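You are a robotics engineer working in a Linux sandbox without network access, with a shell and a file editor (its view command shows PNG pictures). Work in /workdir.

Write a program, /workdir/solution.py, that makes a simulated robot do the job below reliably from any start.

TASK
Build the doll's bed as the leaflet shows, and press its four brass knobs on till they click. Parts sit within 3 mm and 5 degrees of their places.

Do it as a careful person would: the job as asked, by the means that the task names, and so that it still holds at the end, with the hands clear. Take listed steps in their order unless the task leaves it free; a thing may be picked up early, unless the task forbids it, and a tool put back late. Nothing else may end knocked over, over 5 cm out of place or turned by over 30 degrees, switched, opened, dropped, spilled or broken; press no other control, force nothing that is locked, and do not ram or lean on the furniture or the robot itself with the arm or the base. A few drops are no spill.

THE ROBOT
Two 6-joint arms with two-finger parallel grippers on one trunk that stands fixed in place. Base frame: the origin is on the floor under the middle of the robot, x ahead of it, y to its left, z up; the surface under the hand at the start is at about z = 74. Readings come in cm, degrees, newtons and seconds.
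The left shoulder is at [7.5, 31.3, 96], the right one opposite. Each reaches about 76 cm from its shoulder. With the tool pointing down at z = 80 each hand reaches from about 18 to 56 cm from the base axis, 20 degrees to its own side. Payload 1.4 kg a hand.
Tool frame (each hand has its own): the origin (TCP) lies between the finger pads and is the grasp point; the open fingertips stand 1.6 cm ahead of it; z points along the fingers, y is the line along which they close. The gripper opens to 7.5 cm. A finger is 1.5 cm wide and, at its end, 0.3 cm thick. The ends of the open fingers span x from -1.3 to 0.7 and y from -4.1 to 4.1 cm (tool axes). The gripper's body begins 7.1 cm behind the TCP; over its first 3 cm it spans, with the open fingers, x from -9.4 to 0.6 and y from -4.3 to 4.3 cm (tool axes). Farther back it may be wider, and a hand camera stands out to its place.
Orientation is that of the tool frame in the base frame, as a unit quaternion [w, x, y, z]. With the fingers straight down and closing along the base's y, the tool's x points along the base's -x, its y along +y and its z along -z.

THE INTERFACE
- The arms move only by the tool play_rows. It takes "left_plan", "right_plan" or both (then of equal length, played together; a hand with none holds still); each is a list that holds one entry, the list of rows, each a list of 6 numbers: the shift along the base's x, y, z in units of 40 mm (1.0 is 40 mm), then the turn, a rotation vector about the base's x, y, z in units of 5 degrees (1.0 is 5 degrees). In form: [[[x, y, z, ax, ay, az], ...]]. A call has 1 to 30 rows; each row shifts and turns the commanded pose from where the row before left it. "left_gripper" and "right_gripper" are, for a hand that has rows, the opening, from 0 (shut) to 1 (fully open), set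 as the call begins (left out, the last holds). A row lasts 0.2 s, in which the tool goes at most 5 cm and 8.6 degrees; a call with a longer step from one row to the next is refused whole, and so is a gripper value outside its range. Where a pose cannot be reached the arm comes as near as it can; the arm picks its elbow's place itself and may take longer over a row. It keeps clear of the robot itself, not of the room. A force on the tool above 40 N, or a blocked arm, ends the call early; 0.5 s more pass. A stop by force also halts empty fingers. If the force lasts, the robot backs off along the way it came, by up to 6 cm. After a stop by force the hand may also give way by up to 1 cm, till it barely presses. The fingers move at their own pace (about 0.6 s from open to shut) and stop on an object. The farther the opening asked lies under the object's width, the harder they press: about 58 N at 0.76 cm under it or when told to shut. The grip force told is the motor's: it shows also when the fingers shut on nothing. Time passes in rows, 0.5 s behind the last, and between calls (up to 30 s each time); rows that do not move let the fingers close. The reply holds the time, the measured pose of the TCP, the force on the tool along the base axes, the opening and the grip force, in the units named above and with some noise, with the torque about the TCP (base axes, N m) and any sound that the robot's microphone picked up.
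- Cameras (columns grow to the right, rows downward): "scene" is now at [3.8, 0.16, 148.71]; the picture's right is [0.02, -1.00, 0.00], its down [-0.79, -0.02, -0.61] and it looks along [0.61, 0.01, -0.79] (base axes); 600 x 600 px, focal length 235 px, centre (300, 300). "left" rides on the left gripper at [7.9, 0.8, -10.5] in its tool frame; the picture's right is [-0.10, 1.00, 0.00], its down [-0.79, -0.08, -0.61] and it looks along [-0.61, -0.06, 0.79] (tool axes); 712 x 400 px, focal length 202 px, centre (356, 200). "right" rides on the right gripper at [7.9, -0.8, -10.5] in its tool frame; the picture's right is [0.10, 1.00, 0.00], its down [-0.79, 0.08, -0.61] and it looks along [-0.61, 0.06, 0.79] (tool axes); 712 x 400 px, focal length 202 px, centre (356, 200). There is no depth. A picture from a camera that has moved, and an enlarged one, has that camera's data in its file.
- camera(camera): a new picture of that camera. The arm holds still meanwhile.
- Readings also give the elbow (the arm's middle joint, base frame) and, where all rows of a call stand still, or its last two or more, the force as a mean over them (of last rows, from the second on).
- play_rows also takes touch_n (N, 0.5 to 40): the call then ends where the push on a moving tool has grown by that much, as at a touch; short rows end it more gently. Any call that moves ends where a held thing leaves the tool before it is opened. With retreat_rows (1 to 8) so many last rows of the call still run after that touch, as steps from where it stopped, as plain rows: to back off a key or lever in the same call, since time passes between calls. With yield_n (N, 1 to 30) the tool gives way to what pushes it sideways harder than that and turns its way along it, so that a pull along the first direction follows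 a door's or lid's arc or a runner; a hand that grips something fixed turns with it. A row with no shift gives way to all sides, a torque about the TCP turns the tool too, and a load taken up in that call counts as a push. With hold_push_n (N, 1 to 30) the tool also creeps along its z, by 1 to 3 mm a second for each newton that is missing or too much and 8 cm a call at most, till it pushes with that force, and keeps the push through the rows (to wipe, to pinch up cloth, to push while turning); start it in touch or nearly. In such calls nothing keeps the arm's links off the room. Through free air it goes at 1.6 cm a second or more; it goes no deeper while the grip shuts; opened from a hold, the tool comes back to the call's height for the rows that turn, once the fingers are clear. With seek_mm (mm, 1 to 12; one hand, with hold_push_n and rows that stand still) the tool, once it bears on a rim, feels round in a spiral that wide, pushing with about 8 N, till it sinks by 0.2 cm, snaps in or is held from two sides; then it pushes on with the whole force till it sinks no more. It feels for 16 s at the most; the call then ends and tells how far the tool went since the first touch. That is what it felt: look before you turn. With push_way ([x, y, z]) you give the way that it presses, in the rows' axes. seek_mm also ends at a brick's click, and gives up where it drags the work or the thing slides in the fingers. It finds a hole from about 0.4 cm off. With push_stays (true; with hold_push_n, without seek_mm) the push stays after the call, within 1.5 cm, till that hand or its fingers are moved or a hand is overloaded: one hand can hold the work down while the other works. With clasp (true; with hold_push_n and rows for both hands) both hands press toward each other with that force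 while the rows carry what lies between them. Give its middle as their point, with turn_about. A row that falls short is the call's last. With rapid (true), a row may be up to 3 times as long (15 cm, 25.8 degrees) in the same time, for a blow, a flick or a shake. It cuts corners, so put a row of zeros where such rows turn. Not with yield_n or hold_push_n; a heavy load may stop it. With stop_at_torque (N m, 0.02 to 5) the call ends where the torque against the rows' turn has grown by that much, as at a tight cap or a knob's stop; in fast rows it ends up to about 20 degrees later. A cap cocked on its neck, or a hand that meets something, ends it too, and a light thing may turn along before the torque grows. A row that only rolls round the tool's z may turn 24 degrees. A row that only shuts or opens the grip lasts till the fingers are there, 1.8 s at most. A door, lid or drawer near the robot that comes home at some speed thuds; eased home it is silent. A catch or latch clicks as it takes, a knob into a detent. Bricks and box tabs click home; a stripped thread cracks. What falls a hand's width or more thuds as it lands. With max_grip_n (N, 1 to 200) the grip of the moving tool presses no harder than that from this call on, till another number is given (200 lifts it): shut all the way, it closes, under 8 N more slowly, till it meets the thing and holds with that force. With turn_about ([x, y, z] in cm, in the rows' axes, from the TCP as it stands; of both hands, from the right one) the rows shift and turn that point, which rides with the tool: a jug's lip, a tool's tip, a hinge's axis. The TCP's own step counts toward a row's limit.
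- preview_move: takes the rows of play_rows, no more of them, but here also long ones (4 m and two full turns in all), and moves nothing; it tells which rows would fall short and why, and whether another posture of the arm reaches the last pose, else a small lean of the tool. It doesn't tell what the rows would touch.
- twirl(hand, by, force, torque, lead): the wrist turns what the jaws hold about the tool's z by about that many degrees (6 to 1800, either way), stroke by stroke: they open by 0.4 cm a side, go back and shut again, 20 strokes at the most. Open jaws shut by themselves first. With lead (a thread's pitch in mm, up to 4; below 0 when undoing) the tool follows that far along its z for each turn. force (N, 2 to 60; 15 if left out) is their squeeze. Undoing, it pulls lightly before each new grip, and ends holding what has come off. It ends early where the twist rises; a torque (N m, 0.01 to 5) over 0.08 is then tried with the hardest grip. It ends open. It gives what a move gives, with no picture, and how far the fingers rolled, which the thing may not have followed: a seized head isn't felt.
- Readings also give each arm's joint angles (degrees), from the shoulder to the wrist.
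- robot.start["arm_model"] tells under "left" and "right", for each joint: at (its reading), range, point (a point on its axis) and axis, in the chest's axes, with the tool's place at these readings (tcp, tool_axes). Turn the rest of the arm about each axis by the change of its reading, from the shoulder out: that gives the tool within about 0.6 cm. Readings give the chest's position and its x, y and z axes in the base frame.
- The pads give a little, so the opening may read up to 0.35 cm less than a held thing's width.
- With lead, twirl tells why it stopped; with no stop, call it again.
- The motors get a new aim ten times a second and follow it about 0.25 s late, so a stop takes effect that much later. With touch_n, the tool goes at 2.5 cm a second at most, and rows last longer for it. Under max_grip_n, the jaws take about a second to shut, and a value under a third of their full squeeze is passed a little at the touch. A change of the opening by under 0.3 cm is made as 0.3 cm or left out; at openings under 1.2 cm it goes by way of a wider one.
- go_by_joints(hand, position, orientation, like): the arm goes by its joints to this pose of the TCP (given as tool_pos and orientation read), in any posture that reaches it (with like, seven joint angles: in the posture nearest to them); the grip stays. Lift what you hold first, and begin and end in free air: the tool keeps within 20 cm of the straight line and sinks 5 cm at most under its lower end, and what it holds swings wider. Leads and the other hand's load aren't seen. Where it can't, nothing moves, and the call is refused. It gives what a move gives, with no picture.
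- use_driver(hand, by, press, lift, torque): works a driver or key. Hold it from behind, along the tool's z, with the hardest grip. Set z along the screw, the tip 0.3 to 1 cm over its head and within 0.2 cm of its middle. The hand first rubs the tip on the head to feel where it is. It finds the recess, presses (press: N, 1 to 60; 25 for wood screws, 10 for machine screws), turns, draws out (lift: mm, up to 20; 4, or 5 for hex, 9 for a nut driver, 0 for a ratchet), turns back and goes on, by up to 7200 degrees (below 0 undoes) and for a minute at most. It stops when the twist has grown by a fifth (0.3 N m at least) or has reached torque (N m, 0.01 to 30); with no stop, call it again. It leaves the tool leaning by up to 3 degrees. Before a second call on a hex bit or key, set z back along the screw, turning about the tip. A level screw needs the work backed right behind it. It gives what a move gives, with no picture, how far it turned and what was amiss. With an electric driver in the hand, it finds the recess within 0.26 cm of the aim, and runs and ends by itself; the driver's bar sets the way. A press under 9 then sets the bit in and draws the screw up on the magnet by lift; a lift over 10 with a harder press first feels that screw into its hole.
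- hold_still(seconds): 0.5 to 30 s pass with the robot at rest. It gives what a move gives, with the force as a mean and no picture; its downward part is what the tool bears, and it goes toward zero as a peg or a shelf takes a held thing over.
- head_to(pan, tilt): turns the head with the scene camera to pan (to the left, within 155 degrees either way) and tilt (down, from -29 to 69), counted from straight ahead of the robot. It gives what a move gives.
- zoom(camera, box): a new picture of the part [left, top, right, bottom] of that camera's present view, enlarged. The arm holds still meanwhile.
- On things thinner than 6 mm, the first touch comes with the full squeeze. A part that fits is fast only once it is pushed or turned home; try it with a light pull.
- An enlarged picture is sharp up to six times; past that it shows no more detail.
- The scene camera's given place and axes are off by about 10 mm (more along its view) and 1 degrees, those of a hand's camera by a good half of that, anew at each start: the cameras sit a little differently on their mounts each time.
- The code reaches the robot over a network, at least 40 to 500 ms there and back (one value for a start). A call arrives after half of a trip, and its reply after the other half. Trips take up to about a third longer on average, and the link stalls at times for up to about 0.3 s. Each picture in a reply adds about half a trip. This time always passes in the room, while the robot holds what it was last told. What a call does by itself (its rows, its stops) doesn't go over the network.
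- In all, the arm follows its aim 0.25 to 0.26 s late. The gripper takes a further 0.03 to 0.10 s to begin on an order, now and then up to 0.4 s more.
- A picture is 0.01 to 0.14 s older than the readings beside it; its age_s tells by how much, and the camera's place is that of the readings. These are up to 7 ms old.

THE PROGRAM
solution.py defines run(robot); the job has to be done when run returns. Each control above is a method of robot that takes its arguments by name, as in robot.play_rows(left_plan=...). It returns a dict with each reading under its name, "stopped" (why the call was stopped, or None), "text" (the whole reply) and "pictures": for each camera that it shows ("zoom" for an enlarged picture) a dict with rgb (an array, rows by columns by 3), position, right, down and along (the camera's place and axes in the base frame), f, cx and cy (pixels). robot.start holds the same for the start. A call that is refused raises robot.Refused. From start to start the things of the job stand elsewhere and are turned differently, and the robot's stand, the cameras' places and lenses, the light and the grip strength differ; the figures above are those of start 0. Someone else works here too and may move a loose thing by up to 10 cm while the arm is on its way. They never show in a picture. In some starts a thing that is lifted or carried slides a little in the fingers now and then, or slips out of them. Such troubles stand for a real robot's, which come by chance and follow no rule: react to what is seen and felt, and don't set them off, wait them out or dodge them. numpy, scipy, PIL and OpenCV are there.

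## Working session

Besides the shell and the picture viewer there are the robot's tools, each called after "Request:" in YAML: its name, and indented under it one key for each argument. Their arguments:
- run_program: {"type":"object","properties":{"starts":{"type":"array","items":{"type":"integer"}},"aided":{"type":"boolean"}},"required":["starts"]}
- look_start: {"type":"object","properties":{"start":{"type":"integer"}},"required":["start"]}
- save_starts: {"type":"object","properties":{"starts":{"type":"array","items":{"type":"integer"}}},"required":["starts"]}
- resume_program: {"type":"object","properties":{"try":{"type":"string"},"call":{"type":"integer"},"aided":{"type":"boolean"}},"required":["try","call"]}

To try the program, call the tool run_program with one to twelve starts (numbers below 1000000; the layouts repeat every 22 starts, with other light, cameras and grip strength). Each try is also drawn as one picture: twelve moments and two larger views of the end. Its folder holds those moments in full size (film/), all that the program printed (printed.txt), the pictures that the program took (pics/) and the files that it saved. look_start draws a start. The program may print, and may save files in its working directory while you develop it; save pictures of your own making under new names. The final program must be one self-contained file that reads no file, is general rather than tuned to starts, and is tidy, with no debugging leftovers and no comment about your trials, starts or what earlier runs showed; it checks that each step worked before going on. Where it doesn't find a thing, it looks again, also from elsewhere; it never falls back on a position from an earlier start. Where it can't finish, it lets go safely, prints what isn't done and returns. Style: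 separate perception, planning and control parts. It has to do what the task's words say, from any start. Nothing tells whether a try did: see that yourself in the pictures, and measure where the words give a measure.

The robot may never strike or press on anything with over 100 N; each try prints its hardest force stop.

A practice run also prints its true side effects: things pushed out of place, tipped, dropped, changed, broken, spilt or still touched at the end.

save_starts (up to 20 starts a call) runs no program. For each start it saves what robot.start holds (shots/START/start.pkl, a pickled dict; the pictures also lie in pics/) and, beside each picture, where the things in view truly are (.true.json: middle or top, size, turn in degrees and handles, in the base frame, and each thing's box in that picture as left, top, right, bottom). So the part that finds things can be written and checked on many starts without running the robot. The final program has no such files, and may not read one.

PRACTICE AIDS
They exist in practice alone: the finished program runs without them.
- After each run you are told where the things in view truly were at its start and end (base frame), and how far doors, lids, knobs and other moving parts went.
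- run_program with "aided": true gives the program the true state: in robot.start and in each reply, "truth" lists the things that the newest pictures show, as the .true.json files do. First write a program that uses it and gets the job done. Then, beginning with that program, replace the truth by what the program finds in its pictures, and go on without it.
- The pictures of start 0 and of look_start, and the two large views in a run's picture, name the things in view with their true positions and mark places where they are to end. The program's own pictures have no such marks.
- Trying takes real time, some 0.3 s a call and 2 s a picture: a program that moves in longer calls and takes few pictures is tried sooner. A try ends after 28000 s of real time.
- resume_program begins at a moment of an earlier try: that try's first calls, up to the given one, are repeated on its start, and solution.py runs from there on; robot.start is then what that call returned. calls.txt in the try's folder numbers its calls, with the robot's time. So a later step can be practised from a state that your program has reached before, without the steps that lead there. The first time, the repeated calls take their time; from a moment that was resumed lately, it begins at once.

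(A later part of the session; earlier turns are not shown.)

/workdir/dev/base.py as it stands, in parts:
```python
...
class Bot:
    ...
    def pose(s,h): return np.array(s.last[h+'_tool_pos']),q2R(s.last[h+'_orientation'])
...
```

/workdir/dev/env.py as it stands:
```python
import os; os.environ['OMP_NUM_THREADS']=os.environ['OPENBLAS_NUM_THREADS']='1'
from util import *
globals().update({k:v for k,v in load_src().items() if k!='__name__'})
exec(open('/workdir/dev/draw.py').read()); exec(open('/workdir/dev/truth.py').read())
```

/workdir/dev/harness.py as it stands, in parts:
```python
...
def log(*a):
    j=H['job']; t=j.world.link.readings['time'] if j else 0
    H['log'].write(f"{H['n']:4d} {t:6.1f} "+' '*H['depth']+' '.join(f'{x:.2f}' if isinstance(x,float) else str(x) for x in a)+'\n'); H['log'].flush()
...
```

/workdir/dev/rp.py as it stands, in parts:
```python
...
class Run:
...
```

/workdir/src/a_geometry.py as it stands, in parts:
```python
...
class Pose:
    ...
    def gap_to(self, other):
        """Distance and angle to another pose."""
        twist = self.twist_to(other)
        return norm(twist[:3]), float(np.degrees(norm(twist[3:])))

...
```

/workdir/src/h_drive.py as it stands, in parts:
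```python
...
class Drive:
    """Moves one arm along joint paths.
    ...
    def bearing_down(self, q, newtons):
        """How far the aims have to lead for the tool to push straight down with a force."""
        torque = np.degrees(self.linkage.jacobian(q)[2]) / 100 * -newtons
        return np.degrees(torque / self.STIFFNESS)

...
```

```bash
cd /workdir; ls /tmp/*.py; cat /tmp/t7.py; cat dev/harness.py; cat dev/rp.py; cat dev/state.py
```

```text
/tmp/a.py
/tmp/a1.py
/tmp/a2.py
/tmp/a3.py
/tmp/a4.py
/tmp/a5.py
/tmp/a6.py
/tmp/a7.py
/tmp/b.py
/tmp/c.py
/tmp/d.py
/tmp/d18.py
/tmp/d2.py
/tmp/d3.py
/tmp/d4.py
/tmp/e.py
/tmp/e1.py
/tmp/e2.py
/tmp/e3.py
/tmp/e4.py
/tmp/exp_last.py
/tmp/f.py
/tmp/g.py
/tmp/g1.py
/tmp/g2.py
/tmp/i.py
/tmp/k.py
/tmp/kp.py
/tmp/kq.py
/tmp/m.py
/tmp/n.py
/tmp/p.py
/tmp/q.py
/tmp/r.py
/tmp/t1.py
/tmp/t2.py
/tmp/t3.py
/tmp/t4.py
/tmp/t5.py
/tmp/t6.py
/tmp/t7.py
/tmp/t8.py
/tmp/t9.py
/tmp/w.py
/tmp/w2.py
/tmp/x_neck.py
/tmp/x_p.py
import sys; sys.path.insert(0,'/workdir/dev')
from rp import *
r=Run('026_start52'); st=[x for x in r.R if x['t']=='step']
restore(r.job,st[-2]['state']); W=r.W; P=r.job.planner
slot=[s for s in P.slots if s.part is None][0]; print(slot.name,slot.pose.p)
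seated=Part('knob',slot.pose); fixed=P.obstacles(*W.loose(),W.holder)
for a in W.arms:
    pk=P.picks(seated,a,grasps_of('knob'),fixed,HOVER['knob']); print(a.side,[(round(float(c),1),round(np.degrees(np.arccos(-t.R[2,2]))*np.sign(t.R[2,0]))) for c,g,t in pk])
for part in W.loose('knob'):
    print(part.pose.p,part.pose.R[:,2])
    for a in W.arms: print('  picks',a.side,len(P.picks(part,a,grasps_of('knob'),P.obstacles())))
    for rough in (False,True):
        c=P.direct(part,slot,rough); print('  direct',c and c.cost); c=P.park(part,slot,rough); print('  park',c and (c.cost,c.settled.p,c.settled.R[:,2]))

class Stop(BaseException): pass
H=dict(n=0,pics=0,depth=0,t0=time.time(),limit=1e9,job=None,fits=0)
def log(*a):
    j=H['job']; t=j.world.link.readings['time'] if j else 0
    H['log'].write(f"{H['n']:4d} {t:6.1f} "+' '*H['depth']+' '.join(f'{x:.2f}' if isinstance(x,float) else str(x) for x in a)+'\n'); H['log'].flush()
def rec(**k): pickle.dump(dict(n=H['n'],**k),H['rec']); H['rec'].flush()
def fp(p): return f'({p.p[0]:.2f},{p.p[1]:.2f},{p.p[2]:.2f} y{p.yaw:.1f} t{p.tilt:.1f})'
def hook(cls,name,before=None,after=None):
    old=getattr(cls,name)
    def new(self,*a,**k):
        c=before(self,*a,**k) if before else None
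        H['depth']+=1
        try: r=old(self,*a,**k)
        finally: H['depth']-=1
        if after: after(self,c,r,*a,**k)
        return r
    setattr(cls,name,new)
def install():
    np.set_printoptions(precision=2,suppress=True,linewidth=250)
    H['log']=open('log.txt','w'); H['rec']=open('rec.pkl','wb')
    def call_b(s,name,**k):
        if s.readings['time']>H['limit'] or os.path.exists('/workdir/dev/STOP'): raise Stop()
    def call_a(s,c,r,name,**k):
        H['n']+=1
        odd=[l for l in r['text'].split('\n') if not l.startswith(('time','left_','right_','chest','head pan','left joints','right joints','stops so far')) and l.strip()]
        if name in('camera','zoom'):
            for p in r['pictures'].values(): p['rgb']=np.ascontiguousarray(p['rgb']); H.setdefault('ids',{})[id(p['rgb'])]=(H['pics'],{q:v for q,v in p.items() if q!='rgb'}); H['pics']+=1
            odd=[l for l in odd if 'ound' in l or 'hear' in l]
        if odd or r['stopped']: log('!!',name,r['stopped'],' | '.join(odd)[:300])
    hook(Link,'call',call_b,call_a)
    def fol_a(s,c,r,path,*a,**k):
        rec(t='move',side=s.side,q0=c[0],lead=c[1],goal=path[-1],prev=path[-3:],rows=len(path),q=s.q,F=s.reading('contact_force'),T=s.reading('wrist_torque'))
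        log('mv',s.side[0],len(path),'d',path[-1]-c[0],'e',s.q-path[-1])
    hook(Drive,'follow',lambda s,*a,**k:(s.q,dict(zip((1,-1),s.leads(a[0][-1])))),fol_a)
    hook(Drive,'grip',None,lambda s,c,r,o:log('grip',float(o),'->',s.reading('width')))
    def tag(f):
        W=H['job'].world
        return 'bed' if f is W.bed else W.parts.index(f) if f in W.parts else None
    def vtag(v):
        W=H['job'].world; cams={id(W.scene):'scene',**{id(a.camera):a.side for a in W.arms}}
        return (cams[id(v.camera)],*H['ids'].get(id(v.rgb),(None,None)))
    def fit_b(s,views,suspects=None):
        s.update(); return snap(H['job']),{f:f.pose for f in [*(suspects or {}),*[a.tool for a in s.arms if any(v.camera is a.camera for v in views)]]},{tag(f):b for f,b in (suspects or {}).items()},list(s.parts),time.process_time(),{f:f.local for f in suspects or {}}
    def fit_a(s,c,r,views,suspects=None):
        rec(t='fit',k=H['fits'],before=c[0],after=snap(H['job']),views=[vtag(v) for v in views],arm=vtag(views[0])[0],suspects=c[2]); 
        o=f"FIT#{H['fits']} v{len(views)} q{r.quality():.2f}"; H['fits']+=1
        for f,p in c[1].items():
            g=c[5][f].gap_to(f.local) if f in c[5] else p.gap_to(f.pose)
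            o+=f" | {getattr(f,'kind','bed' if f is s.bed else 'tool')} {g[0]:.2f},{g[1]:.1f}"+(f" q{r.quality(f):.2f}/{r.seen(f)} {fp(f.pose)}" if f.solid else '')
        poor=[f'{p.kind}{fp(p.pose)}q{r.quality(p):.2f}/{r.seen(p)}' for p in s.parts if r.seen(p)>=10 and r.quality(p)<.4]; S=H['job'].planner.slots
        if s.bed in (suspects or {}) and S[0].part: o+=' | T'+fp(S[0].part.pose)+(f' S{S[1].pose.inv(S[1].part.pose.p)[:2]} {wrap(S[1].part.pose.yaw-S[0].part.pose.yaw,180):.1f}' if S[1].part else '')
        log(o,('POOR '+str(poor)) if poor else '',f'{time.process_time()-c[4]:.1f}s')
    hook(World,'forget',lambda s,p:log('FORGET',p.kind,fp(p.pose)))
    hook(World,'survey',lambda s:log('SURVEY'))
    hook(Planner,'lookout',None,lambda s,c,r,*a:log('lookout',r))
    def play_a(s,c,r,aims,opening=None):
        if H.get('pressing') and opening is None and len(aims)<=3 and not H.get('infollow'): log('bear lead',s.aim-s.q,'dq',s.q-H['pressing'][0],'F',s.reading('contact_force'),r)
    hook(Drive,'play',None,play_a)
    hook(Drive,'bearing_down',lambda s,q,n:(H.update(pressing=[q]),log('newtons',n)))
    hook(Drive,'bear_down',None,lambda s,*a:H.update(pressing=None))
    hook(World,'fit',fit_b,fit_a)
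    def truth(kind=None):
        T=H['job'].world.link.readings.get('truth') or []; T=T['things'] if isinstance(T,dict) else T
        return T
    def near_truth(part):
        T=[t for t in truth() if part.family in t['name']]
        if not T: return ''
        t=min(T,key=lambda t:norm(np.array(t['centre'])-part.middle)); return f"T{t['centre']} y{t['yaw']} t{t['tilt']} d{np.array(t['centre'])-part.middle}"
    H['near_truth']=near_truth
    def insp_a(s,c,r,part,arm):
        g=c.gap_to(nearest_twin(part.kind,part.pose,c)); log('inspect',r,part.kind,fp(part.pose),f'moved {g[0]:.2f},{g[1]:.0f}',near_truth(part)); rec(t='inspect',after=snap(H['job']),pics=H['pics'])
    hook(World,'inspect',lambda s,part,arm:part.pose,insp_a)
    hook(World,'confirm',None,lambda s,c,r,part,slot,arm:log('CONFIRM',r,slot.name,fp(part.pose),'slot',fp(slot.pose),near_truth(part),*([slot._offsets(part.pose).ravel()]+[near_truth(u.part) for u in slot.supports] if part.kind=='rail' else [])))
    hook(World,'find_missing',lambda s,*a,**k:list(s.parts),lambda s,c,r,*a,**k:len(c)!=len(s.parts) and log('found',[p.kind+fp(p.pose) for p in s.parts if p not in c]))
    hook(Hand,'steer',lambda s,b,g,k,above=0.,**kw:log('steer',s._miss(b,g,k,above)[1].round(1)),lambda s,c,r,b,g,k,above=0.,**kw:r and log('steered',r,s._miss(b,g,k,above)[1].round(1)))
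    def study_a(s,c,r,slot):
        p=s.load; G=[s._gate(slot)]; log('study off',*[((joint_points(p.kind,p.pose)-joint_points(p.kind,g))@g.R).ravel() for g in G],near_truth(p),*[near_truth(u.part) for u in slot.supports])
    hook(Hand,'_study',None,study_a)
    hook(Hand,'_enter',None,lambda s,c,r,*a:log('ENTER',r))
    hook(RailSlot,'shunt',None,lambda s,c,r,p,h:log('SLIDE',tuple(map(int,h)),r,s._offsets(p).ravel()))
    hook(Hand,'shunt',lambda s,c,slot:log('SHUNT',c.arm.side,f'lean {np.degrees(np.arccos(-c.pick.R[2,2])):.0f}'))
    hook(Hand,'_dip',None,lambda s,c,r,b,l:log('dip',float(b.pose.p[2]-l)))
    hook(World,'slippage',None,lambda s,c,r,p,f:r and log('GRIP',p.kind,float(r)))
    hook(Planner,'choose_site',None,lambda s,c,r:log('SITE',fp(s.world.bed.pose)))
    hook(Hand,'_drag',lambda s,d:s.arm.tool.pose,lambda s,c,r,d:log('DRAG',d,s.arm.tool.pose.p-c.p))
    hook(Drive,'anchor',lambda s,q:s.q,lambda s,c,r,q:log('anchor',s.side[0],s.q-c))
    hook(Hand,'_roomiest',None,lambda s,c,r,*a:log('room',float(r[0]),float(r[1])))
    for n in('fill','shunt','square','press','take_stock'): hook(Job,n,lambda s,*a,n=n:(rec(t='step',state=snap(s)),log('----',n,*[x.name for x in a])))
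    def stage_b(s,slot):
        if s.stage>=H.get('stage',99): raise Stop()
    hook(Job,'fill',stage_b)
    hook(Job,'move',lambda s,c,slot:log('MOVE',c.part.kind,fp(c.part.pose),'->',slot.name if c.settled is None else 'park',fp(c.release),c.arm.side,f'cost {c.cost:.1f} rough {c.grasp.rough} lean {np.degrees(np.arccos(-c.pick.R[2,2])):.0f}'))
    hook(Hand,'press',lambda s,c,e:log('PRESS',fp(c.part.pose),c.arm.side,f'lean {np.degrees(np.arccos(-c.pick.R[2,2])):.0f}'),lambda s,c,r,*a:log('PRESSED',s.world.link.clicks))
    hook(Hand,'square',lambda s,c,slot:log('SQUARE',c.part.kind,c.arm.side,float(skew(slot))))
    oi=Setback.__init__
    def init(s,*a): oi(s,*a); log('SETBACK',*a)
    Setback.__init__=init
    globals()['print']=lambda *a:None
def layout_of(st):
    best=[]
    for k in range(20):
        d=json.load(open('/workdir/dev/layouts.json'))[str(k)]; best.append((norm(np.array(d)-np.r_[st['left_tool_pos'],st['right_tool_pos'],st['head pan, tilt']]),k))
    return min(best)
def run(robot):
    import builtins
    install(); cfg=json.load(open('/workdir/dev/cfg.json')); H['limit']=cfg.get('limit',1e9); H['stage']=cfg.get('stage',99); out=''
    try:
        if cfg.get('resume'):
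            d,n=cfg['resume']; d='/workdir/runs/'+d; st=pickle.load(open(d+'/start.pkl','rb')); now=dict(robot.start)
            job=Job(FakeRobot(st)); job.world.link.robot=robot; H['job']=job; H['n']=n
            restore(job,[r for r in records(d) if r['t']=='step' and r['n']==n][-1]['state']); job.prepare=lambda:None
        else:
            st=dict(robot.start); job=H['job']=Job(robot)
        pickle.dump(st,open('start.pkl','wb')); H['layout']=layout_of(st)[1]; log('cwd',os.getcwd(),layout_of(st))
        out=experiment(job,cfg)
    except Stop: out='stopped'
    except Exception: log(traceback.format_exc()); out=traceback.format_exc()[-200:]
    rec(t='end',state=snap(H['job'])); log('END',out)
    builtins.print(out,f"calls {H['n']} pics {H['pics']} real {time.time()-H['t0']:.0f} cpu {time.process_time():.0f}")
def experiment(job,cfg):
    Job.SETBACKS=cfg.get('setbacks',Job.SETBACKS)
    job.build(); job.withdraw(); return f'undone {job.undone()[:2]}'
import sys; sys.path.insert(0,'/workdir/dev')
from env import *
exec(open('/workdir/dev/state.py').read())
class Run:
    def __init__(s,name):
        s.d='/workdir/runs/'+name; s.st=pickle.load(open(s.d+'/start.pkl','rb')); s.R=records(s.d); s.job=Job(FakeRobot(s.st)); s.W=s.job.world
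        s.files=[f for f in sorted(glob.glob(s.d+'/pics/*.png'),key=lambda f:int(os.path.basename(f).split('_')[0])) if not os.path.basename(f).startswith('000')]
        s.cams={'scene':s.W.scene,**{a.side:a.camera for a in s.W.arms}}; s.fits={r['k']:r for r in s.R if r['t']=='fit'}
    def view(s,cam,i,meta=None): return View({**load_pic(s.files[i]),**(meta or {})},s.cams[cam])
    def at(s,k,when='before'):
        r=s.fits[k]; restore(s.job,r[when]); W=s.W; arm={a.side:a for a in W.arms}.get(r['arm'])
        return [s.view(*v) for v in r['views'] if v[1] is not None],arm,{(W.bed if t=='bed' else W.parts[t]):b for t,b in r['suspects'].items() if t is not None and when=='before'}
    def draw(s,V,scale=1): return [overlay(v,s.W.things+[s.W.board],s.W.screens,4,scale) for v in V]
if __name__=='__main__':
    r=Run(sys.argv[1]); ims=[]
    for k in sys.argv[2:]:
        k,*sel=k.split(':'); V,a,S=r.at(int(k.rstrip('b')),'before' if k[-1]=='b' else 'after'); ims+=r.draw([V[int(i)] for i in sel] if sel else V)
    sheet(ims,2 if len(ims)!=3 else 3,'/tmp/l.png')
import pickle,time,traceback,os,json,glob
def _P(p): return (p.p.copy(),p.R.copy())
def snap(job):
    W=job.world; tags={id(W.bed):'bed',**{id(a.tool):a.side for a in W.arms},**{id(p):k for k,p in enumerate(W.parts)}}
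    def part(p): return dict(kind=p.kind,local=_P(p.local),parent=tags.get(id(p.parent)),doubt=p.doubt)
    idx=lambda p: W.parts.index(p) if p in W.parts else None
    cams={id(W.scene):'scene',**{id(a.camera):a.side for a in W.arms}}
    S=job.planner.slots
    return dict(scene=_P(W.scene.local),board=_P(W.board.local),bed=_P(W.bed.local),felt={cams[id(k)]:v for k,v in W.felt.items()},
        readings={k:v for k,v in W.link.readings.items() if k not in('pictures','arm_model')},clicked=[k for k,s in enumerate(S) if s.part in job.clicked],
        arms=[dict(cam=_P(a.camera.local),x=a.calibration.x.copy(),P=a.calibration.P.copy(),at=a.calibration.looked_at.copy(),aim=a.drive.aim.copy(),adrift=a.drive.adrift,lead=(a.drive.lasting.copy(),a.drive.passing.copy(),a.drive.learnt_at.copy()),
                   load=idx(job.hands[a].load),origin=job.hands[a].origin and _P(job.hands[a].origin),grasp=job.hands[a].grasp and (_P(job.hands[a].grasp.local),job.hands[a].grasp.width)) for a in W.arms],
        parts=[part(p) for p in W.parts],holder=W.holder and part(W.holder),site=S and _P(S[0].pose@Pose((0,-END_SPACING/2,0))),slots=[idx(s.part) for s in S])
def restore(job,s,readings=True):
    W=job.world; cams={'scene':W.scene,**{a.side:a.camera for a in W.arms}}
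    def part(d):
        p=Part(d['kind'],Pose(*d['local'])); p.doubt=d['doubt']; return p
    W.scene.local,W.board.local,W.bed.local=(Pose(*s[k]) for k in('scene','board','bed')); W.felt={cams[k]:v for k,v in s['felt'].items()}
    if readings: W.link.readings={**W.link.readings,**s['readings']}
    W.parts=[part(d) for d in s['parts']]; W.holder=s['holder'] and part(s['holder'])
    tags={'bed':W.bed,None:None,**{a.side:a.tool for a in W.arms},**dict(enumerate(W.parts))}
    for p,d in zip(W.parts,s['parts']): p.parent=tags[d['parent']]
    for a,d in zip(W.arms,s['arms']):
        a.camera.local=Pose(*d['cam']); c=a.calibration; c.x,c.P,c.looked_at=d['x'].copy(),d['P'].copy(),d['at'].copy(); a.drive.aim=d['aim']; a.drive.adrift=d.get('adrift',False)
        if isinstance(d['lead'],tuple): a.drive.lasting,a.drive.passing,a.drive.learnt_at=d['lead']
        h=job.hands[a]; h.taken_at=a.tool.pose; h.origin=d.get('origin') and Pose(*d['origin']); h.load=None if d['load'] is None else W.parts[d['load']]; h.grasp=d['grasp'] and Grasp(Pose(*d['grasp'][0]),d['grasp'][1],0)
    if s['site']:
        job.planner.slots=bed_slots(Pose(*s['site']))
        for sl,k in zip(job.planner.slots,s['slots']):
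            if k is not None: sl.part=W.parts[k]; sl.part.slot=sl
        job.clicked={job.planner.slots[k].part for k in s.get("clicked",[])}
    W.update()
class FakeRobot:
    Refused=RuntimeError
    def __init__(s,st): s.start=st
def records(d):
    out=[]
    with open(d+'/rec.pkl','rb') as f:
        while True:
            try: out.append(pickle.load(f))
            except Exception: return out
```

```bash
cd /workdir; ls runs/026_start52; cat dev/ev.sh; cat dev/press.py
```

```text
calls.txt
film.png
log.txt
printed.txt
rec.pkl
solution.py
start.pkl
#!/bin/bash
# ev.sh RUN [FROM TO] : events only
awk -v a=${2:-0} -v b=${3:-99999} '$1>=a && $1<=b' /workdir/runs/$1/log.txt | grep -E "SETBACK|MOVE|SLIDE|CONFIRM|FORGET|!!|END|ENTER|PRESS |SQUARE|found|lookout None|Error" | sed 's/  */ /g; s/^ //; s/ slot (.*T\[/ T[/; s/ d\[.*//; s/ rough False//; s/\(\.[0-9]\)[0-9]/\1/g; s/ t0\.0)/)/g; s/,74\.9 / /g' | cut -d' ' -f1,3- | awk '{ if ($2=="ENTER") {e=e substr($3,1,1)} else { if (e!="") printf "%s ", e; e=""; print } }' | cut -c1-${4:-125}
import sys,glob,re,numpy as np
for d in sorted(sum([glob.glob('/workdir/runs/'+p) for p in sys.argv[1:]],[])):
    try: L=open(d+'/log.txt').read().split('\n')
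    except: continue
    cur=None; name=''
    for l in L:
        t=l.split()
        if len(t)<3: continue
        if t[2]=='----' and t[3]=='press': name=t[4]+' '+t[8]
        if t[2]=='PRESS': cur=[f"{d.split('/')[-1]} {t[0]} {name} {t[-3][0]}{t[-1]} tilt{re.search(r' t([0-9.]+)',l).group(1)}"]; n=None; ev=''
        elif cur is None: continue
        elif t[2]=='grip' and t[3]=='0.00': cur.append('w'+t[5])
        elif t[2]=='newtons': n=t[3]
        elif t[2]=='!!': ev+=''.join(k[0].upper() for k in('snap','pop','thud','blocked','force') if k in l)
        elif t[2]=='bear':
            a=[np.array(x.replace(',',' ').split(),float) for x in re.findall(r'\[([^\]]*)\]',l)]
            cur.append(f"{n}:{a[2][2]:.0f}/{a[1][1]:.1f}{ev}" if n else ev); n=None; ev=''
        elif t[2] in('PRESSED','SETBACK'): print(' '.join(cur),ev); cur=None
```

```bash
cd /workdir
python /tmp/t7.py; python dev/press.py '026_*' | cut -c1-190
```

```text
near knob of the tall end [31.69 -3.49 93.16]
left [(0.1, -15), (0.1, -30), (0.1, 30), (0.3, 15), (0.8, -45), (0.9, 0)]
right [(0.0, -15), (0.0, 15), (0.0, 30), (0.0, -30), (0.4, 0), (0.8, -45)]
[32.22  7.24 76.  ] [ 0.45 -0.89  0.  ]
  picks left 3
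  picks right 1
  direct None
  park (np.float64(15.504006230592815), array([32.22,  7.24, 76.  ]), array([ 0.45, -0.89,  0.  ]))
  direct None
  park (np.float64(17.025829977410268), array([32.22,  7.24, 76.  ]), array([ 0.45, -0.89,  0.  ]))
026_start52 620 far tall r28 tilt1.2 w2.02 12:10/0.2 18:14/0.4 24:19/0.6S  
026_start52 693 far short r10 tilt0.5 w2.08 12:8/0.3 18:13/0.4 24:21/0.5S  
026_start53 804 far tall l28 tilt1.8 w2.08 12:10/0.2 18:16/0.2 24:22/0.3S  
026_start53 885 far short r27 tilt0.7 w2.08 12:10/0.2 18:15/0.3 24:20/0.5 29:24/1.0 12:10/0.3 24:20/0.5 30:27/1.1 S 
026_start53 942 near tall l11 tilt1.5 w2.03 12:9/0.2 18:16/0.2S  
026_start53 1016 near short r9 tilt1.1 w2.08 12:10/0.2 18:15/0.2 24:20/0.4S  
026_start54 706 far tall l28 tilt1.2 w2.02 12:7/0.2 18:16/0.4 24:22/0.6 29:24/0.9S  
026_start54 780 far short r10 tilt0.7 w2.02 12:11/0.1 18:15/0.2 24:21/0.3 29:24/0.3 12:10/0.1 24:23/0.2 30:26/0.4  
026_start54 804 far short r15 tilt0.4 w2.02 12:11/0.1 18:15/0.3 24:21/0.3 29:26/0.5 12:11/0.2 24:21/0.3 30:27/0.6 35:30/1.1S  
026_start54 870 near tall l10 tilt1.4 w2.08 12:9/0.2 18:17/0.3 24:21/0.4 29:24/0.5S  
026_start54 985 near short r10 tilt0.6 w2.05 12:9/0.2 18:16/0.2 24:21/0.2 29:25/0.5S  
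026_start55 756 far tall l14 tilt0.6 w2.03 12:8/0.2 18:12/0.4 24:18/0.6S  
026_start55 816 far short r16 tilt1.4 w2.07 12:11/0.3 18:18/0.3 24:20/0.5S  
026_start55 884 near tall l10 tilt0.3 w2.01 12:11/0.1 18:15/0.1 24:20/0.2S  
026_start55 956 near short r10 tilt0.5 w2.09 12:10/0.1 18:15/0.2 24:22/0.3 29:25/0.5 12:10/0.1 24:21/0.3 30:24/0.7  
026_start55 976 near short r10 tilt0.3 w2.09 12:10/0.1 18:16/0.3 24:22/0.3 29:24/0.5 12:10/0.2 24:21/0.3 30:25/0.6 35:30/1.0S  
026_start56 768 far tall l35 tilt0.7 w2.02 12:12/0.1 18:16/0.3 24:21/0.4 29:3/0.0B  
026_start56 788 far tall l35 tilt0.2 w2.02 12:12/0.2 18:17/0.3 24:20/0.5S  
026_start56 847 far short r14 tilt0.8 w2.02 12:13/-0.2 18:13/-0.1 24:20/0.2 29:24/0.8 12:8/0.3 24:23/0.4 30:28/0.5 S 
026_start56 912 near tall l14 tilt1.1 w2.05 12:11/0.1 18:14/0.3S  
026_start56 983 near short r10 tilt0.5 w2.09 12:11/0.1 18:14/0.2 24:21/0.3S  
026_start58 932 far tall l27 tilt0.9 w2.07 12:7/0.3 18:13/0.5S  P
026_start58 950 far tall l26 tilt0.8 w2.09 12:12/0.1 18:17/0.2S  
026_start58 1022 far short r27 tilt0.0 w2.04 12:9/0.3 18:16/0.5 24:23/0.7S  
026_start58 1095 near tall l10 tilt0.7 w2.06 12:9/0.1 18:16/0.2 24:21/0.3 29:25/0.4S  
026_start58 1175 near short r10 tilt0.3 w2.02 12:11/0.2 18:16/0.2 24:20/0.4 29:23/0.6 12:11/0.2 24:21/0.4 30:25/0.7  
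026_start58 1197 near short r10 tilt0.2 w2.02 12:8/0.2 18:14/0.4 24:20/0.5 29:23/0.6 12:10/0.2 24:20/0.4 30:26/0.6 35:28/1.2S  
026_start59 822 far tall l16 tilt0.8 w2.02 12:8/0.3 18:17/0.4 24:20/0.5 29:24/0.8S  
026_start59 880 far short r21 tilt1.3 w2.09 12:10/0.2 18:17/0.2 24:21/0.4S  
026_start59 964 near tall l10 tilt0.5 w2.02 12:10/0.1 18:14/0.2 24:20/0.3S  
026_start59 1026 near short r10 tilt0.4 w2.01 12:8/0.1 18:14/0.2 24:21/0.3S  
026_start60 626 far tall r26 tilt2.6 w2.05 12:14/0.2 18:13/0.3 24:21/0.9 29:24/1.5 12:12/0.5 24:22/0.7 30:27/0.9  
026_start60 650 far tall r26 tilt0.7 w2.11 12:10/0.1 18:15/0.2 24:21/0.3 29:24/0.9 12:8/0.2 24:20/0.4 30:26/1.1 35:4/0.2B  
026_start60 677 far tall r26 tilt0.7 w2.06 12:8/0.2 18:16/0.4 24:22/0.4 29:24/0.6 12:5/0.4S P 
026_start60 698 far tall r26 tilt0.7 w2.12 12:13/0.2 18:19/0.2 24:21/0.1 29:28/0.2 12:9/-0.0 24:20/0.1 30:22/0.9 35:4/-0.0B  
026_start60 722 far tall r26 tilt0.7 w2.12 12:6/0.2 18:14/0.4 24:18/0.5 29:23/1.2 12:14/0.8 24:24/0.8 30:29/1.0 35:4/0.3B  
026_start60 746 far tall r26 tilt0.8 w2.06 12:13/-0.2 18:17/-0.1 24:23/0.0 29:24/0.2 12:8/-0.1 24:20/0.4 30:28/0.6 35:4/0.0B  
026_start60 770 far tall r26 tilt0.8 w2.12 12:6/0.2 18:16/0.3 24:19/0.4 29:23/1.0 12:10/0.5 24:20/0.5 30:26/0.8 35:4/0.1B  
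026_start60 850 far short r10 tilt0.6 w2.02 12:8/0.3 18:14/0.4 24:21/0.5 29:25/0.6 12:12/0.3 24:23/0.4 30:28/0.4  
026_start60 872 far short r10 tilt0.2 w2.01 12:12/0.1 18:17/0.3 24:22/0.3 29:25/0.5 12:11/0.1 24:22/0.2 30:25/0.4 35:29/1.0  
026_start60 893 far short r10 tilt0.2 w2.01 12:13/0.2 18:16/0.3 24:22/0.4 29:25/0.5S  
026_start60 1026 near tall l15 tilt1.0 w2.07 12:6/0.2 18:13/0.4 24:19/0.5 29:22/0.8S  
026_start60 1113 near short r9 tilt1.4 w2.07 12:8/0.2 18:15/0.3 24:19/0.3 29:24/0.3 12:10/0.2 24:18/0.3 30:23/0.6  
026_start60 1134 near short r10 tilt0.4 w2.06 12:10/0.1 18:15/0.1 24:22/0.2 29:26/0.4 12:12/0.0 24:20/0.1 30:25/0.4 35:26/0.8S  
026_start61 926 far tall l27 tilt1.0 w2.02 12:6/0.2 18:14/0.3 24:20/0.3S  
026_start61 1024 far short r25 tilt1.8 w2.04 12:10/0.2 18:16/0.3 24:19/0.6S  
026_start61 1083 near tall l15 tilt0.6 w2.06 12:9/0.1 18:14/0.2 24:21/0.3 29:24/0.6S  
026_start61 1168 near short r11 tilt0.6 w2.02 12:9/0.1 18:15/0.2 24:20/0.3 29:24/0.6S  
026_start62 849 far tall l21 tilt2.1 w2.10 12:14/0.1 18:18/0.1 24:20/0.3 29:22/0.7 12:12/0.1 24:20/0.5 30:26/0.9  
026_start62 872 far tall l20 tilt0.2 w2.07 12:8/0.3 18:10/0.5 24:22/0.6 29:20/0.8 12:2/0.5 24:16/1.5 30:24/1.8 35:29/2.5S  
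026_start62 972 far short r25 tilt1.8 w2.07 12:10/0.5 18:16/0.7 24:20/0.9 29:22/1.5 12:12/0.7 24:19/1.1 30:22/1.9  
026_start62 994 far short r20 tilt0.2 w2.13 12:6/0.4 18:14/0.7 24:23/0.8 29:27/0.9 12:7/-0.1 24:18/0.5 30:24/0.9 35:3/0.1B  
026_start62 1019 far short r20 tilt0.2 w2.07 12:8/-0.6 18:12/-0.3 24:19/0.1 29:23/0.6 12:7/0.2 24:19/1.4 30:25/1.6 35:3/0.5B  
026_start62 1044 far short r20 tilt0.2 w2.07 12:6/0.5 18:14/0.5 24:17/1.0 29:24/1.4S  
026_start62 1123 near tall l9 tilt0.9 w2.07 12:8/0.2 18:15/0.3 24:21/0.4 29:25/0.5 12:11/0.2 24:22/0.3 30:24/0.5  
026_start62 1144 near tall l10 tilt0.5 w2.04 12:9/0.1 18:16/0.2 24:20/0.3 29:24/0.4 12:13/0.1 24:21/0.3 30:26/0.3 35:28/0.9S  
026_start62 1224 near short r10 tilt0.5 w2.07 12:10/0.2 18:15/0.3 24:19/0.6S  
026_start63 1142 far tall l21 tilt1.9 w2.03 12:7/0.6 18:17/0.8 24:20/0.9S  
026_start63 1225 far short r27 tilt0.3 w2.00 12:12/0.0 18:19/-0.3 24:20/-0.2 29:25/0.8 12:8/0.3 24:20/0.4 30:24/1.2  
026_start63 1246 far short r27 tilt0.2 w2.00 12:11/0.1 18:14/0.2 24:20/0.6 29:27/0.9 12:9/0.6 24:20/0.6 30:24/1.6 35:6/0.8B  
026_start63 1270 far short r27 tilt0.4 w2.00 12:8/0.2 18:13/0.3 24:20/0.3 29:24/0.8 12:10/0.4 24:21/0.4 30:27/0.2S  
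026_start63 1347 near tall l10 tilt0.4 w2.08 12:8/0.2 18:17/0.3 24:20/0.4 29:24/0.4 12:11/0.2 24:21/0.4 30:25/0.7  
026_start63 1367 near tall l10 tilt0.2 w2.03 12:12/0.1 18:14/0.2 24:20/0.3 29:24/0.4 12:12/0.1 24:22/0.3 30:25/0.5 35:30/1.0S  
```

```bash
cd /workdir; awk '$1>=686 && $1<=700' runs/026_start60/log.txt | cut -c1-210; echo; awk '$1>=938 && $1<=950' runs/026_start58/log.txt | cut -c1-210; grep -h "heard" runs/026_*/log.txt | sed 's/.*heard/heard/' | sed 's/[0-9.]\+/N/g' | sort | uniq -c
```

```text
 686 1197.2   grip 0.00 -> 2.06
 686 1197.2    newtons 12
 687 1198.7    bear lead [-0.12  3.68  2.37  3.39 -1.17  0.11] dq [ 0.11  0.25  0.13  0.2  -0.21 -0.04] F [0.1, 0.8, 8.5] None
 687 1198.7    newtons 18
 688 1200.0    bear lead [-0.04  5.68  3.65  4.99 -1.74  0.09] dq [ 0.03  0.38  0.15  0.44 -0.32  0.  ] F [0.3, 0.2, 15.6] None
 688 1200.0    newtons 24
 689 1201.4    bear lead [-0.1   7.79  4.32  6.92 -2.35  0.1 ] dq [ 0.09  0.4   0.79  0.36 -0.4   0.01] F [2.7, 2.4, 21.9] None
 689 1201.4    newtons 29
 690 1202.7    bear lead [-0.02  9.33  5.37  8.42 -2.81  0.13] dq [ 0.01  0.64  0.83  0.39 -0.51  0.01] F [-0.6, 0.5, 24.4] None
 690 1202.7    newtons 12
 691 1204.3     !! play_rows None heard: snap
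 691 1204.3    bear lead [-0.05  3.51  2.5   3.31 -1.08  0.02] dq [ 0.04  0.41  0.01  0.29 -0.3   0.05] F [-7.8, -6.7, 5.4] None
 692 1205.8     !! play_rows None heard: pop
 692 1205.8    bear lead [-0.08 -0.    0.04  0.07 -0.28 -0.05] dq [ 0.11  0.08 -0.14  0.14 -0.02  0.12] F [1.1, -0.2, 0.0] None
 693 1207.1   grip 4.20 -> 4.25
 694 1209.3   mv r 4 d [ -0.01   3.81 -15.61  11.87  -0.08   0.02] e [-0.09 -0.76  0.48 -0.59 -0.21 -0.14]
 694 1209.3  PRESSED 0
 698 1209.3  FIT#118 v4 q0.89 | bed 0.02,0.1 | tool 0.04,0.1 | tool 0.10,0.1 | T(41.61,-1.94,74.90 y-0.3 t0.0) S[ 0.03 -0.13] -0.2  1.1s
 698 1209.3 ---- press far knob of the tall end
 698 1209.3  PRESS (50.19,-1.98,93.24 y-2.8 t0.7) right lean 26
 699 1214.5   mv r 1 d [ 0.94 -3.45  5.26 -0.3   0.38  1.59] e [ 0.23  0.58 -0.87  0.19  0.08 -0.08]

 938 1326.4   FIT#151 v4 q0.90 | bed 0.14,0.0 | tool 0.25,0.2 | tool 0.81,0.3 | T(46.03,16.63,74.90 y5.5 t0.0) S[-0.01 -0.07] 0.4  1.1s
 938 1326.4   room 5.00 1.40
 939 1331.0   mv l 6 d [  0.14  -1.52  14.67 -12.46  -0.09  -0.13] e [-0.05 -0.15  0.56 -0.21 -0.2  -0.34]
 939 1331.0   steer [-0.9 -0.3 -0.4 -0.3 -0.  -0.  -0.8 -0.3 -0.5]
 939 1331.0   steer [-0.9 -0.3 -0.4 -0.3 -0.  -0.  -0.8 -0.3 -0.5]
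 940 1332.4    mv l 1 d [ 0.   -0.14  0.   -0.27  0.    0.  ] e [ 0.1   0.15 -0.04  0.14 -0.   -0.  ]
 940 1332.4   steered 1 [-0.4 -0.6 -0.5 -0.1 -0.2 -0.  -0.3 -0.6 -0.6]
 941 1334.0   grip 0.00 -> 2.07
 941 1334.0    newtons 12
 942 1335.3    bear lead [ 0.03  3.6   2.42  3.54  0.91 -0.15] dq [-0.03  0.3  -0.03  0.37  0.19  0.04] F [-5.6, 2.9, 7.1] None
 942 1335.3    newtons 18
 943 1336.4     !! play_rows None heard: snap
 943 1336.4    bear lead [-0.03  5.49  3.68  5.32  1.28 -0.2 ] dq [0.03 0.49 0.04 0.59 0.39 0.03] F [-4.0, 1.5, 12.7] None
 944 1337.7    bear lead [ 0.02 -0.16  0.2   0.06  0.15  0.02] dq [ 0.01  0.4  -0.44  0.46  0.22  0.01] F [-11.9, 3.3, -0.2] None
 945 1340.2     !! play_rows None heard: pop
 945 1340.2   grip 4.20 -> 4.18
 946 1342.1   mv l 4 d [ -0.01   1.48 -11.15   9.7   -0.02  -0.03] e [ 0.01 -0.31  0.69 -0.72  0.03  0.1 ]
 946 1342.1  PRESSED 0
 950 1342.1  FIT#152 v4 q0.89 | bed 0.02,0.0 | tool 0.15,0.2 | tool 0.07,0.1 | T(46.04,16.63,74.90 y5.5 t0.0) S[-0.01 -0.08] 0.4  1.3s
 950 1342.1 ---- press far knob of the tall end
 950 1342.1  PRESS (54.57,17.44,93.15 y5.5 t0.8) left lean 26
      2 heard: pop
     42 heard: snap
      1 heard: thud | stopped in row N (right hand): the held thing left the tool; the commanded pose is now the measured one
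```

```bash
cd /workdir; cat > /tmp/b1.py <<'E'
import sys,re,glob; sys.path.insert(0,'/workdir/dev')
from rp import *
rows=[]
for d in sorted(glob.glob('/workdir/runs/02[4-6]_*')):
    try: r=Run(os.path.basename(d))
    except Exception as e: continue
    L=open(d+'/log.txt').read().split('\n'); moves=[x for x in r.R if x['t']=='move']
    n=None
    for i,l in enumerate(L):
        t=l.split()
        if len(t)>3 and t[2]=='PRESS': side=t[-3]
        if len(t)>3 and t[2]=='newtons':
            n=float(t[3]); call=int(t[0]); m=[x for x in moves if x['n']<=call and x['side']==side][-1]; q=m['q']
            arm={a.side:a for a in r.W.arms}[side]; lead=Drive.bearing_down(arm.drive,q,n)
            blocked=any('blocked' in x or 'force' in x for x in L[i+1:i+2])
            a,b=arm.linkage.pose(q),arm.linkage.pose(q+lead); g=a.gap_to(b)
            if n>=29: rows.append((g[0],g[1],n,blocked,lead.round(1),os.path.basename(d),call,(b.p-a.p).round(1),L[i+1][14:150] if blocked else ''))
rows.sort(key=lambda x:-x[0])
for x in rows[:45]: print(f'{x[0]:.1f} {x[1]:.1f}',*x[2:])
E
python /tmp/b1.py
```

```text
18.5 36.0 35.0 True [ 0.  12.5  8.2 15.1  4.3 -0.3] 025_start47 935 [-12.4   3.8 -13.2]   !! play_rows stopped in row 2 (left hand): the arm was blocked (hand on something outside); the commanded pose is now the measured one
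18.4 36.0 35.0 True [ 0.  12.5  8.2 15.1  4.3 -0.2] 025_start47 959 [-12.3   3.7 -13.2]   !! play_rows stopped in row 2 (left hand): the arm was blocked (hand on something outside); the commanded pose is now the measured one
17.9 32.5 35.0 True [-0.  12.8  7.8 11.9 -0.7 -0.2] 026_start63 1262 [-11.6  -3.8 -13.2]   !! play_rows stopped in row 2 (right hand): the arm was blocked (hand on something outside); the commanded pose is now the measured on
17.5 33.3 29.0 True [ 0.  10.9  7.1 15.   4.4  0. ] 026_start56 780 [-10.4   4.7 -13.2]   !! play_rows stopped in row 2 (left hand): the arm was blocked (hand on something outside); the commanded pose is now the measured one
17.2 31.2 35.0 True [-0.  12.8  7.7 10.8 -0.3 -0.4] 026_start62 1036 [-10.4  -4.3 -13.1]   !! play_rows stopped in row 2 (right hand): the arm was blocked (hand on something outside); the commanded pose is now the measured on
16.9 30.5 35.0 True [-0.  12.7  7.6 10.2  0.2 -0.5] 026_start62 1011 [-10.   -4.2 -13. ]   !! play_rows stopped in row 2 (right hand): the arm was blocked (hand on something outside); the commanded pose is now the measured on
16.4 30.5 30.0 False [-0.  10.9  7.  12.5 -1.  -0.4] 026_start62 986 [-10.4  -4.2 -12. ] 
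16.4 31.3 35.0 True [-0.  12.4  7.7 11.  -3.4 -0. ] 026_start60 669 [ -8.9  -4.9 -12.8]   !! play_rows stopped in row 2 (right hand): the arm was blocked (hand on something outside); the commanded pose is now the measured on
16.2 30.8 35.0 True [-0.  12.4  7.6 10.5 -3.9  0.1] 026_start60 738 [ -8.8  -4.7 -12.8]   !! play_rows stopped in row 2 (right hand): the arm was blocked (hand on something outside); the commanded pose is now the measured on
16.2 29.7 30.0 False [-0.  10.9  6.9 11.9 -2.1 -0. ] 026_start53 898 [-10.4  -3.7 -11.8] 
16.1 30.6 35.0 True [-0.  12.4  7.6 10.4 -4.1  0.1] 026_start60 762 [ -8.7  -4.6 -12.8]   !! play_rows stopped in row 2 (right hand): the arm was blocked (hand on something outside); the commanded pose is now the measured on
16.1 30.9 30.0 False [ 0.  10.7  7.  13.   3.7 -0.2] 025_start47 934 [-10.4   3.1 -11.9] 
16.1 30.5 35.0 True [-0.  12.4  7.6 10.3 -3.8  0.1] 026_start60 714 [ -8.6  -4.6 -12.8]   !! play_rows stopped in row 2 (right hand): the arm was blocked (hand on something outside); the commanded pose is now the measured on
16.1 30.9 30.0 False [ 0.  10.7  7.  12.9  3.7 -0.1] 025_start47 958 [-10.3   3.1 -11.9] 
16.0 30.0 35.0 True [-0.  12.4  7.5  9.9 -4.   0.2] 026_start60 785 [ -8.5  -4.4 -12.8]   !! play_rows stopped in row 2 (right hand): the arm was blocked (hand on something outside); the commanded pose is now the measured on
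15.9 29.5 29.0 False [-0.  10.6  6.7 12.1 -1.  -0.3] 026_start62 983 [-10.   -4.1 -11.7] 
15.8 28.4 30.0 False [-0.  11.   6.7 10.6 -0.8 -0.1] 026_start63 1238 [-10.   -3.2 -11.9] 
15.7 28.3 30.0 False [-0.  11.   6.7 10.6 -0.5 -0.2] 026_start63 1284 [ -9.9  -3.2 -11.8] 
15.7 28.7 29.0 False [-0.  10.5  6.7 11.5 -2.  -0. ] 026_start53 895 [-10.   -3.5 -11.5] 
15.6 29.9 29.0 False [ 0.  10.3  6.8 12.5  3.5 -0.2] 025_start47 931 [-10.    3.  -11.6] 
15.6 29.8 29.0 False [ 0.  10.4  6.8 12.5  3.6 -0.1] 025_start47 955 [ -9.9   3.  -11.6] 
15.6 27.9 30.0 False [-0.  11.   6.7 10.2 -0.6 -0.1] 026_start63 1261 [ -9.7  -3.2 -11.8] 
15.4 29.5 35.0 False [ 0.  12.2  7.5  9.7  2.6 -0.3] 026_start62 889 [ -9.    2.1 -12.3] 
15.3 27.4 29.0 False [-0.  10.6  6.5 10.3 -0.8 -0.1] 026_start63 1235 [ -9.6  -3.1 -11.6] 
15.2 27.3 29.0 False [-0.  10.6  6.5 10.2 -0.5 -0.2] 026_start63 1281 [ -9.5  -3.1 -11.5] 
15.1 27.0 29.0 False [-0.  10.6  6.5  9.9 -0.6 -0.1] 026_start63 1258 [ -9.4  -3.  -11.5] 
15.0 26.8 30.0 False [-0.  10.9  6.6  9.2 -0.3 -0.3] 026_start62 1035 [ -8.7  -3.6 -11.6] 
14.8 28.5 29.0 False [ 0.  10.4  6.6 11.2  3.   0.4] 026_start54 717 [ -8.    4.7 -11.6] 
14.7 26.2 30.0 False [-0.  10.9  6.5  8.7  0.2 -0.4] 026_start62 1010 [ -8.4  -3.6 -11.6] 
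14.5 27.7 30.0 False [-0.  10.7  6.7 10.2 -2.  -0.2] 026_start60 642 [ -7.8  -4.5 -11.5] 
14.5 25.9 29.0 False [-0.  10.6  6.4  8.9 -0.3 -0.3] 026_start62 1032 [ -8.4  -3.5 -11.3] 
14.4 27.4 29.0 False [-0.  10.4  6.5 10.3 -2.1 -0.3] 025_start57 1082 [ -7.5  -4.6 -11.4] 
14.3 25.3 29.0 False [-0.  10.5  6.3  8.4  0.2 -0.4] 026_start62 1007 [ -8.1  -3.4 -11.3] 
14.2 26.8 30.0 False [-0.  10.7  6.6  9.4 -2.9 -0. ] 026_start60 668 [ -7.5  -4.1 -11.4] 
14.1 26.7 29.0 False [-0.  10.3  6.4  9.9 -1.9 -0.2] 026_start60 639 [ -7.5  -4.3 -11.2] 
14.1 26.4 30.0 False [-0.  10.7  6.5  9.  -3.3  0.1] 026_start60 737 [ -7.3  -3.9 -11.4] 
14.0 26.3 30.0 False [-0.  10.7  6.5  8.9 -3.5  0.1] 026_start60 761 [ -7.2  -3.8 -11.4] 
14.0 26.1 30.0 False [-0.  10.6  6.5  8.8 -3.2  0.1] 026_start60 713 [ -7.2  -3.8 -11.3] 
13.9 24.4 29.0 False [-0.  10.6  6.2  7.6 -0.1 -0.2] 026_start62 1063 [ -7.5  -3.1 -11.2] 
13.9 25.8 30.0 False [-0.  10.7  6.4  8.5 -3.5  0.1] 026_start60 784 [ -7.1  -3.7 -11.3] 
13.8 25.9 29.0 False [-0.  10.3  6.3  9.1 -2.8 -0. ] 026_start60 665 [ -7.2  -3.9 -11.1] 
13.7 26.1 30.0 False [ 0.  10.4  6.5  9.1  3.1 -0.5] 026_start62 864 [ -8.    1.6 -11. ] 
13.7 25.6 29.0 False [-0.  10.3  6.3  8.8 -3.3  0.1] 026_start60 689 [ -7.1  -3.7 -11.1] 
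13.7 25.5 29.0 False [-0.  10.3  6.3  8.7 -3.2  0. ] 026_start60 734 [ -7.1  -3.7 -11.1] 
13.6 25.4 29.0 False [-0.  10.3  6.3  8.6 -3.4  0.1] 026_start60 758 [ -7.   -3.6 -11.1] 
```

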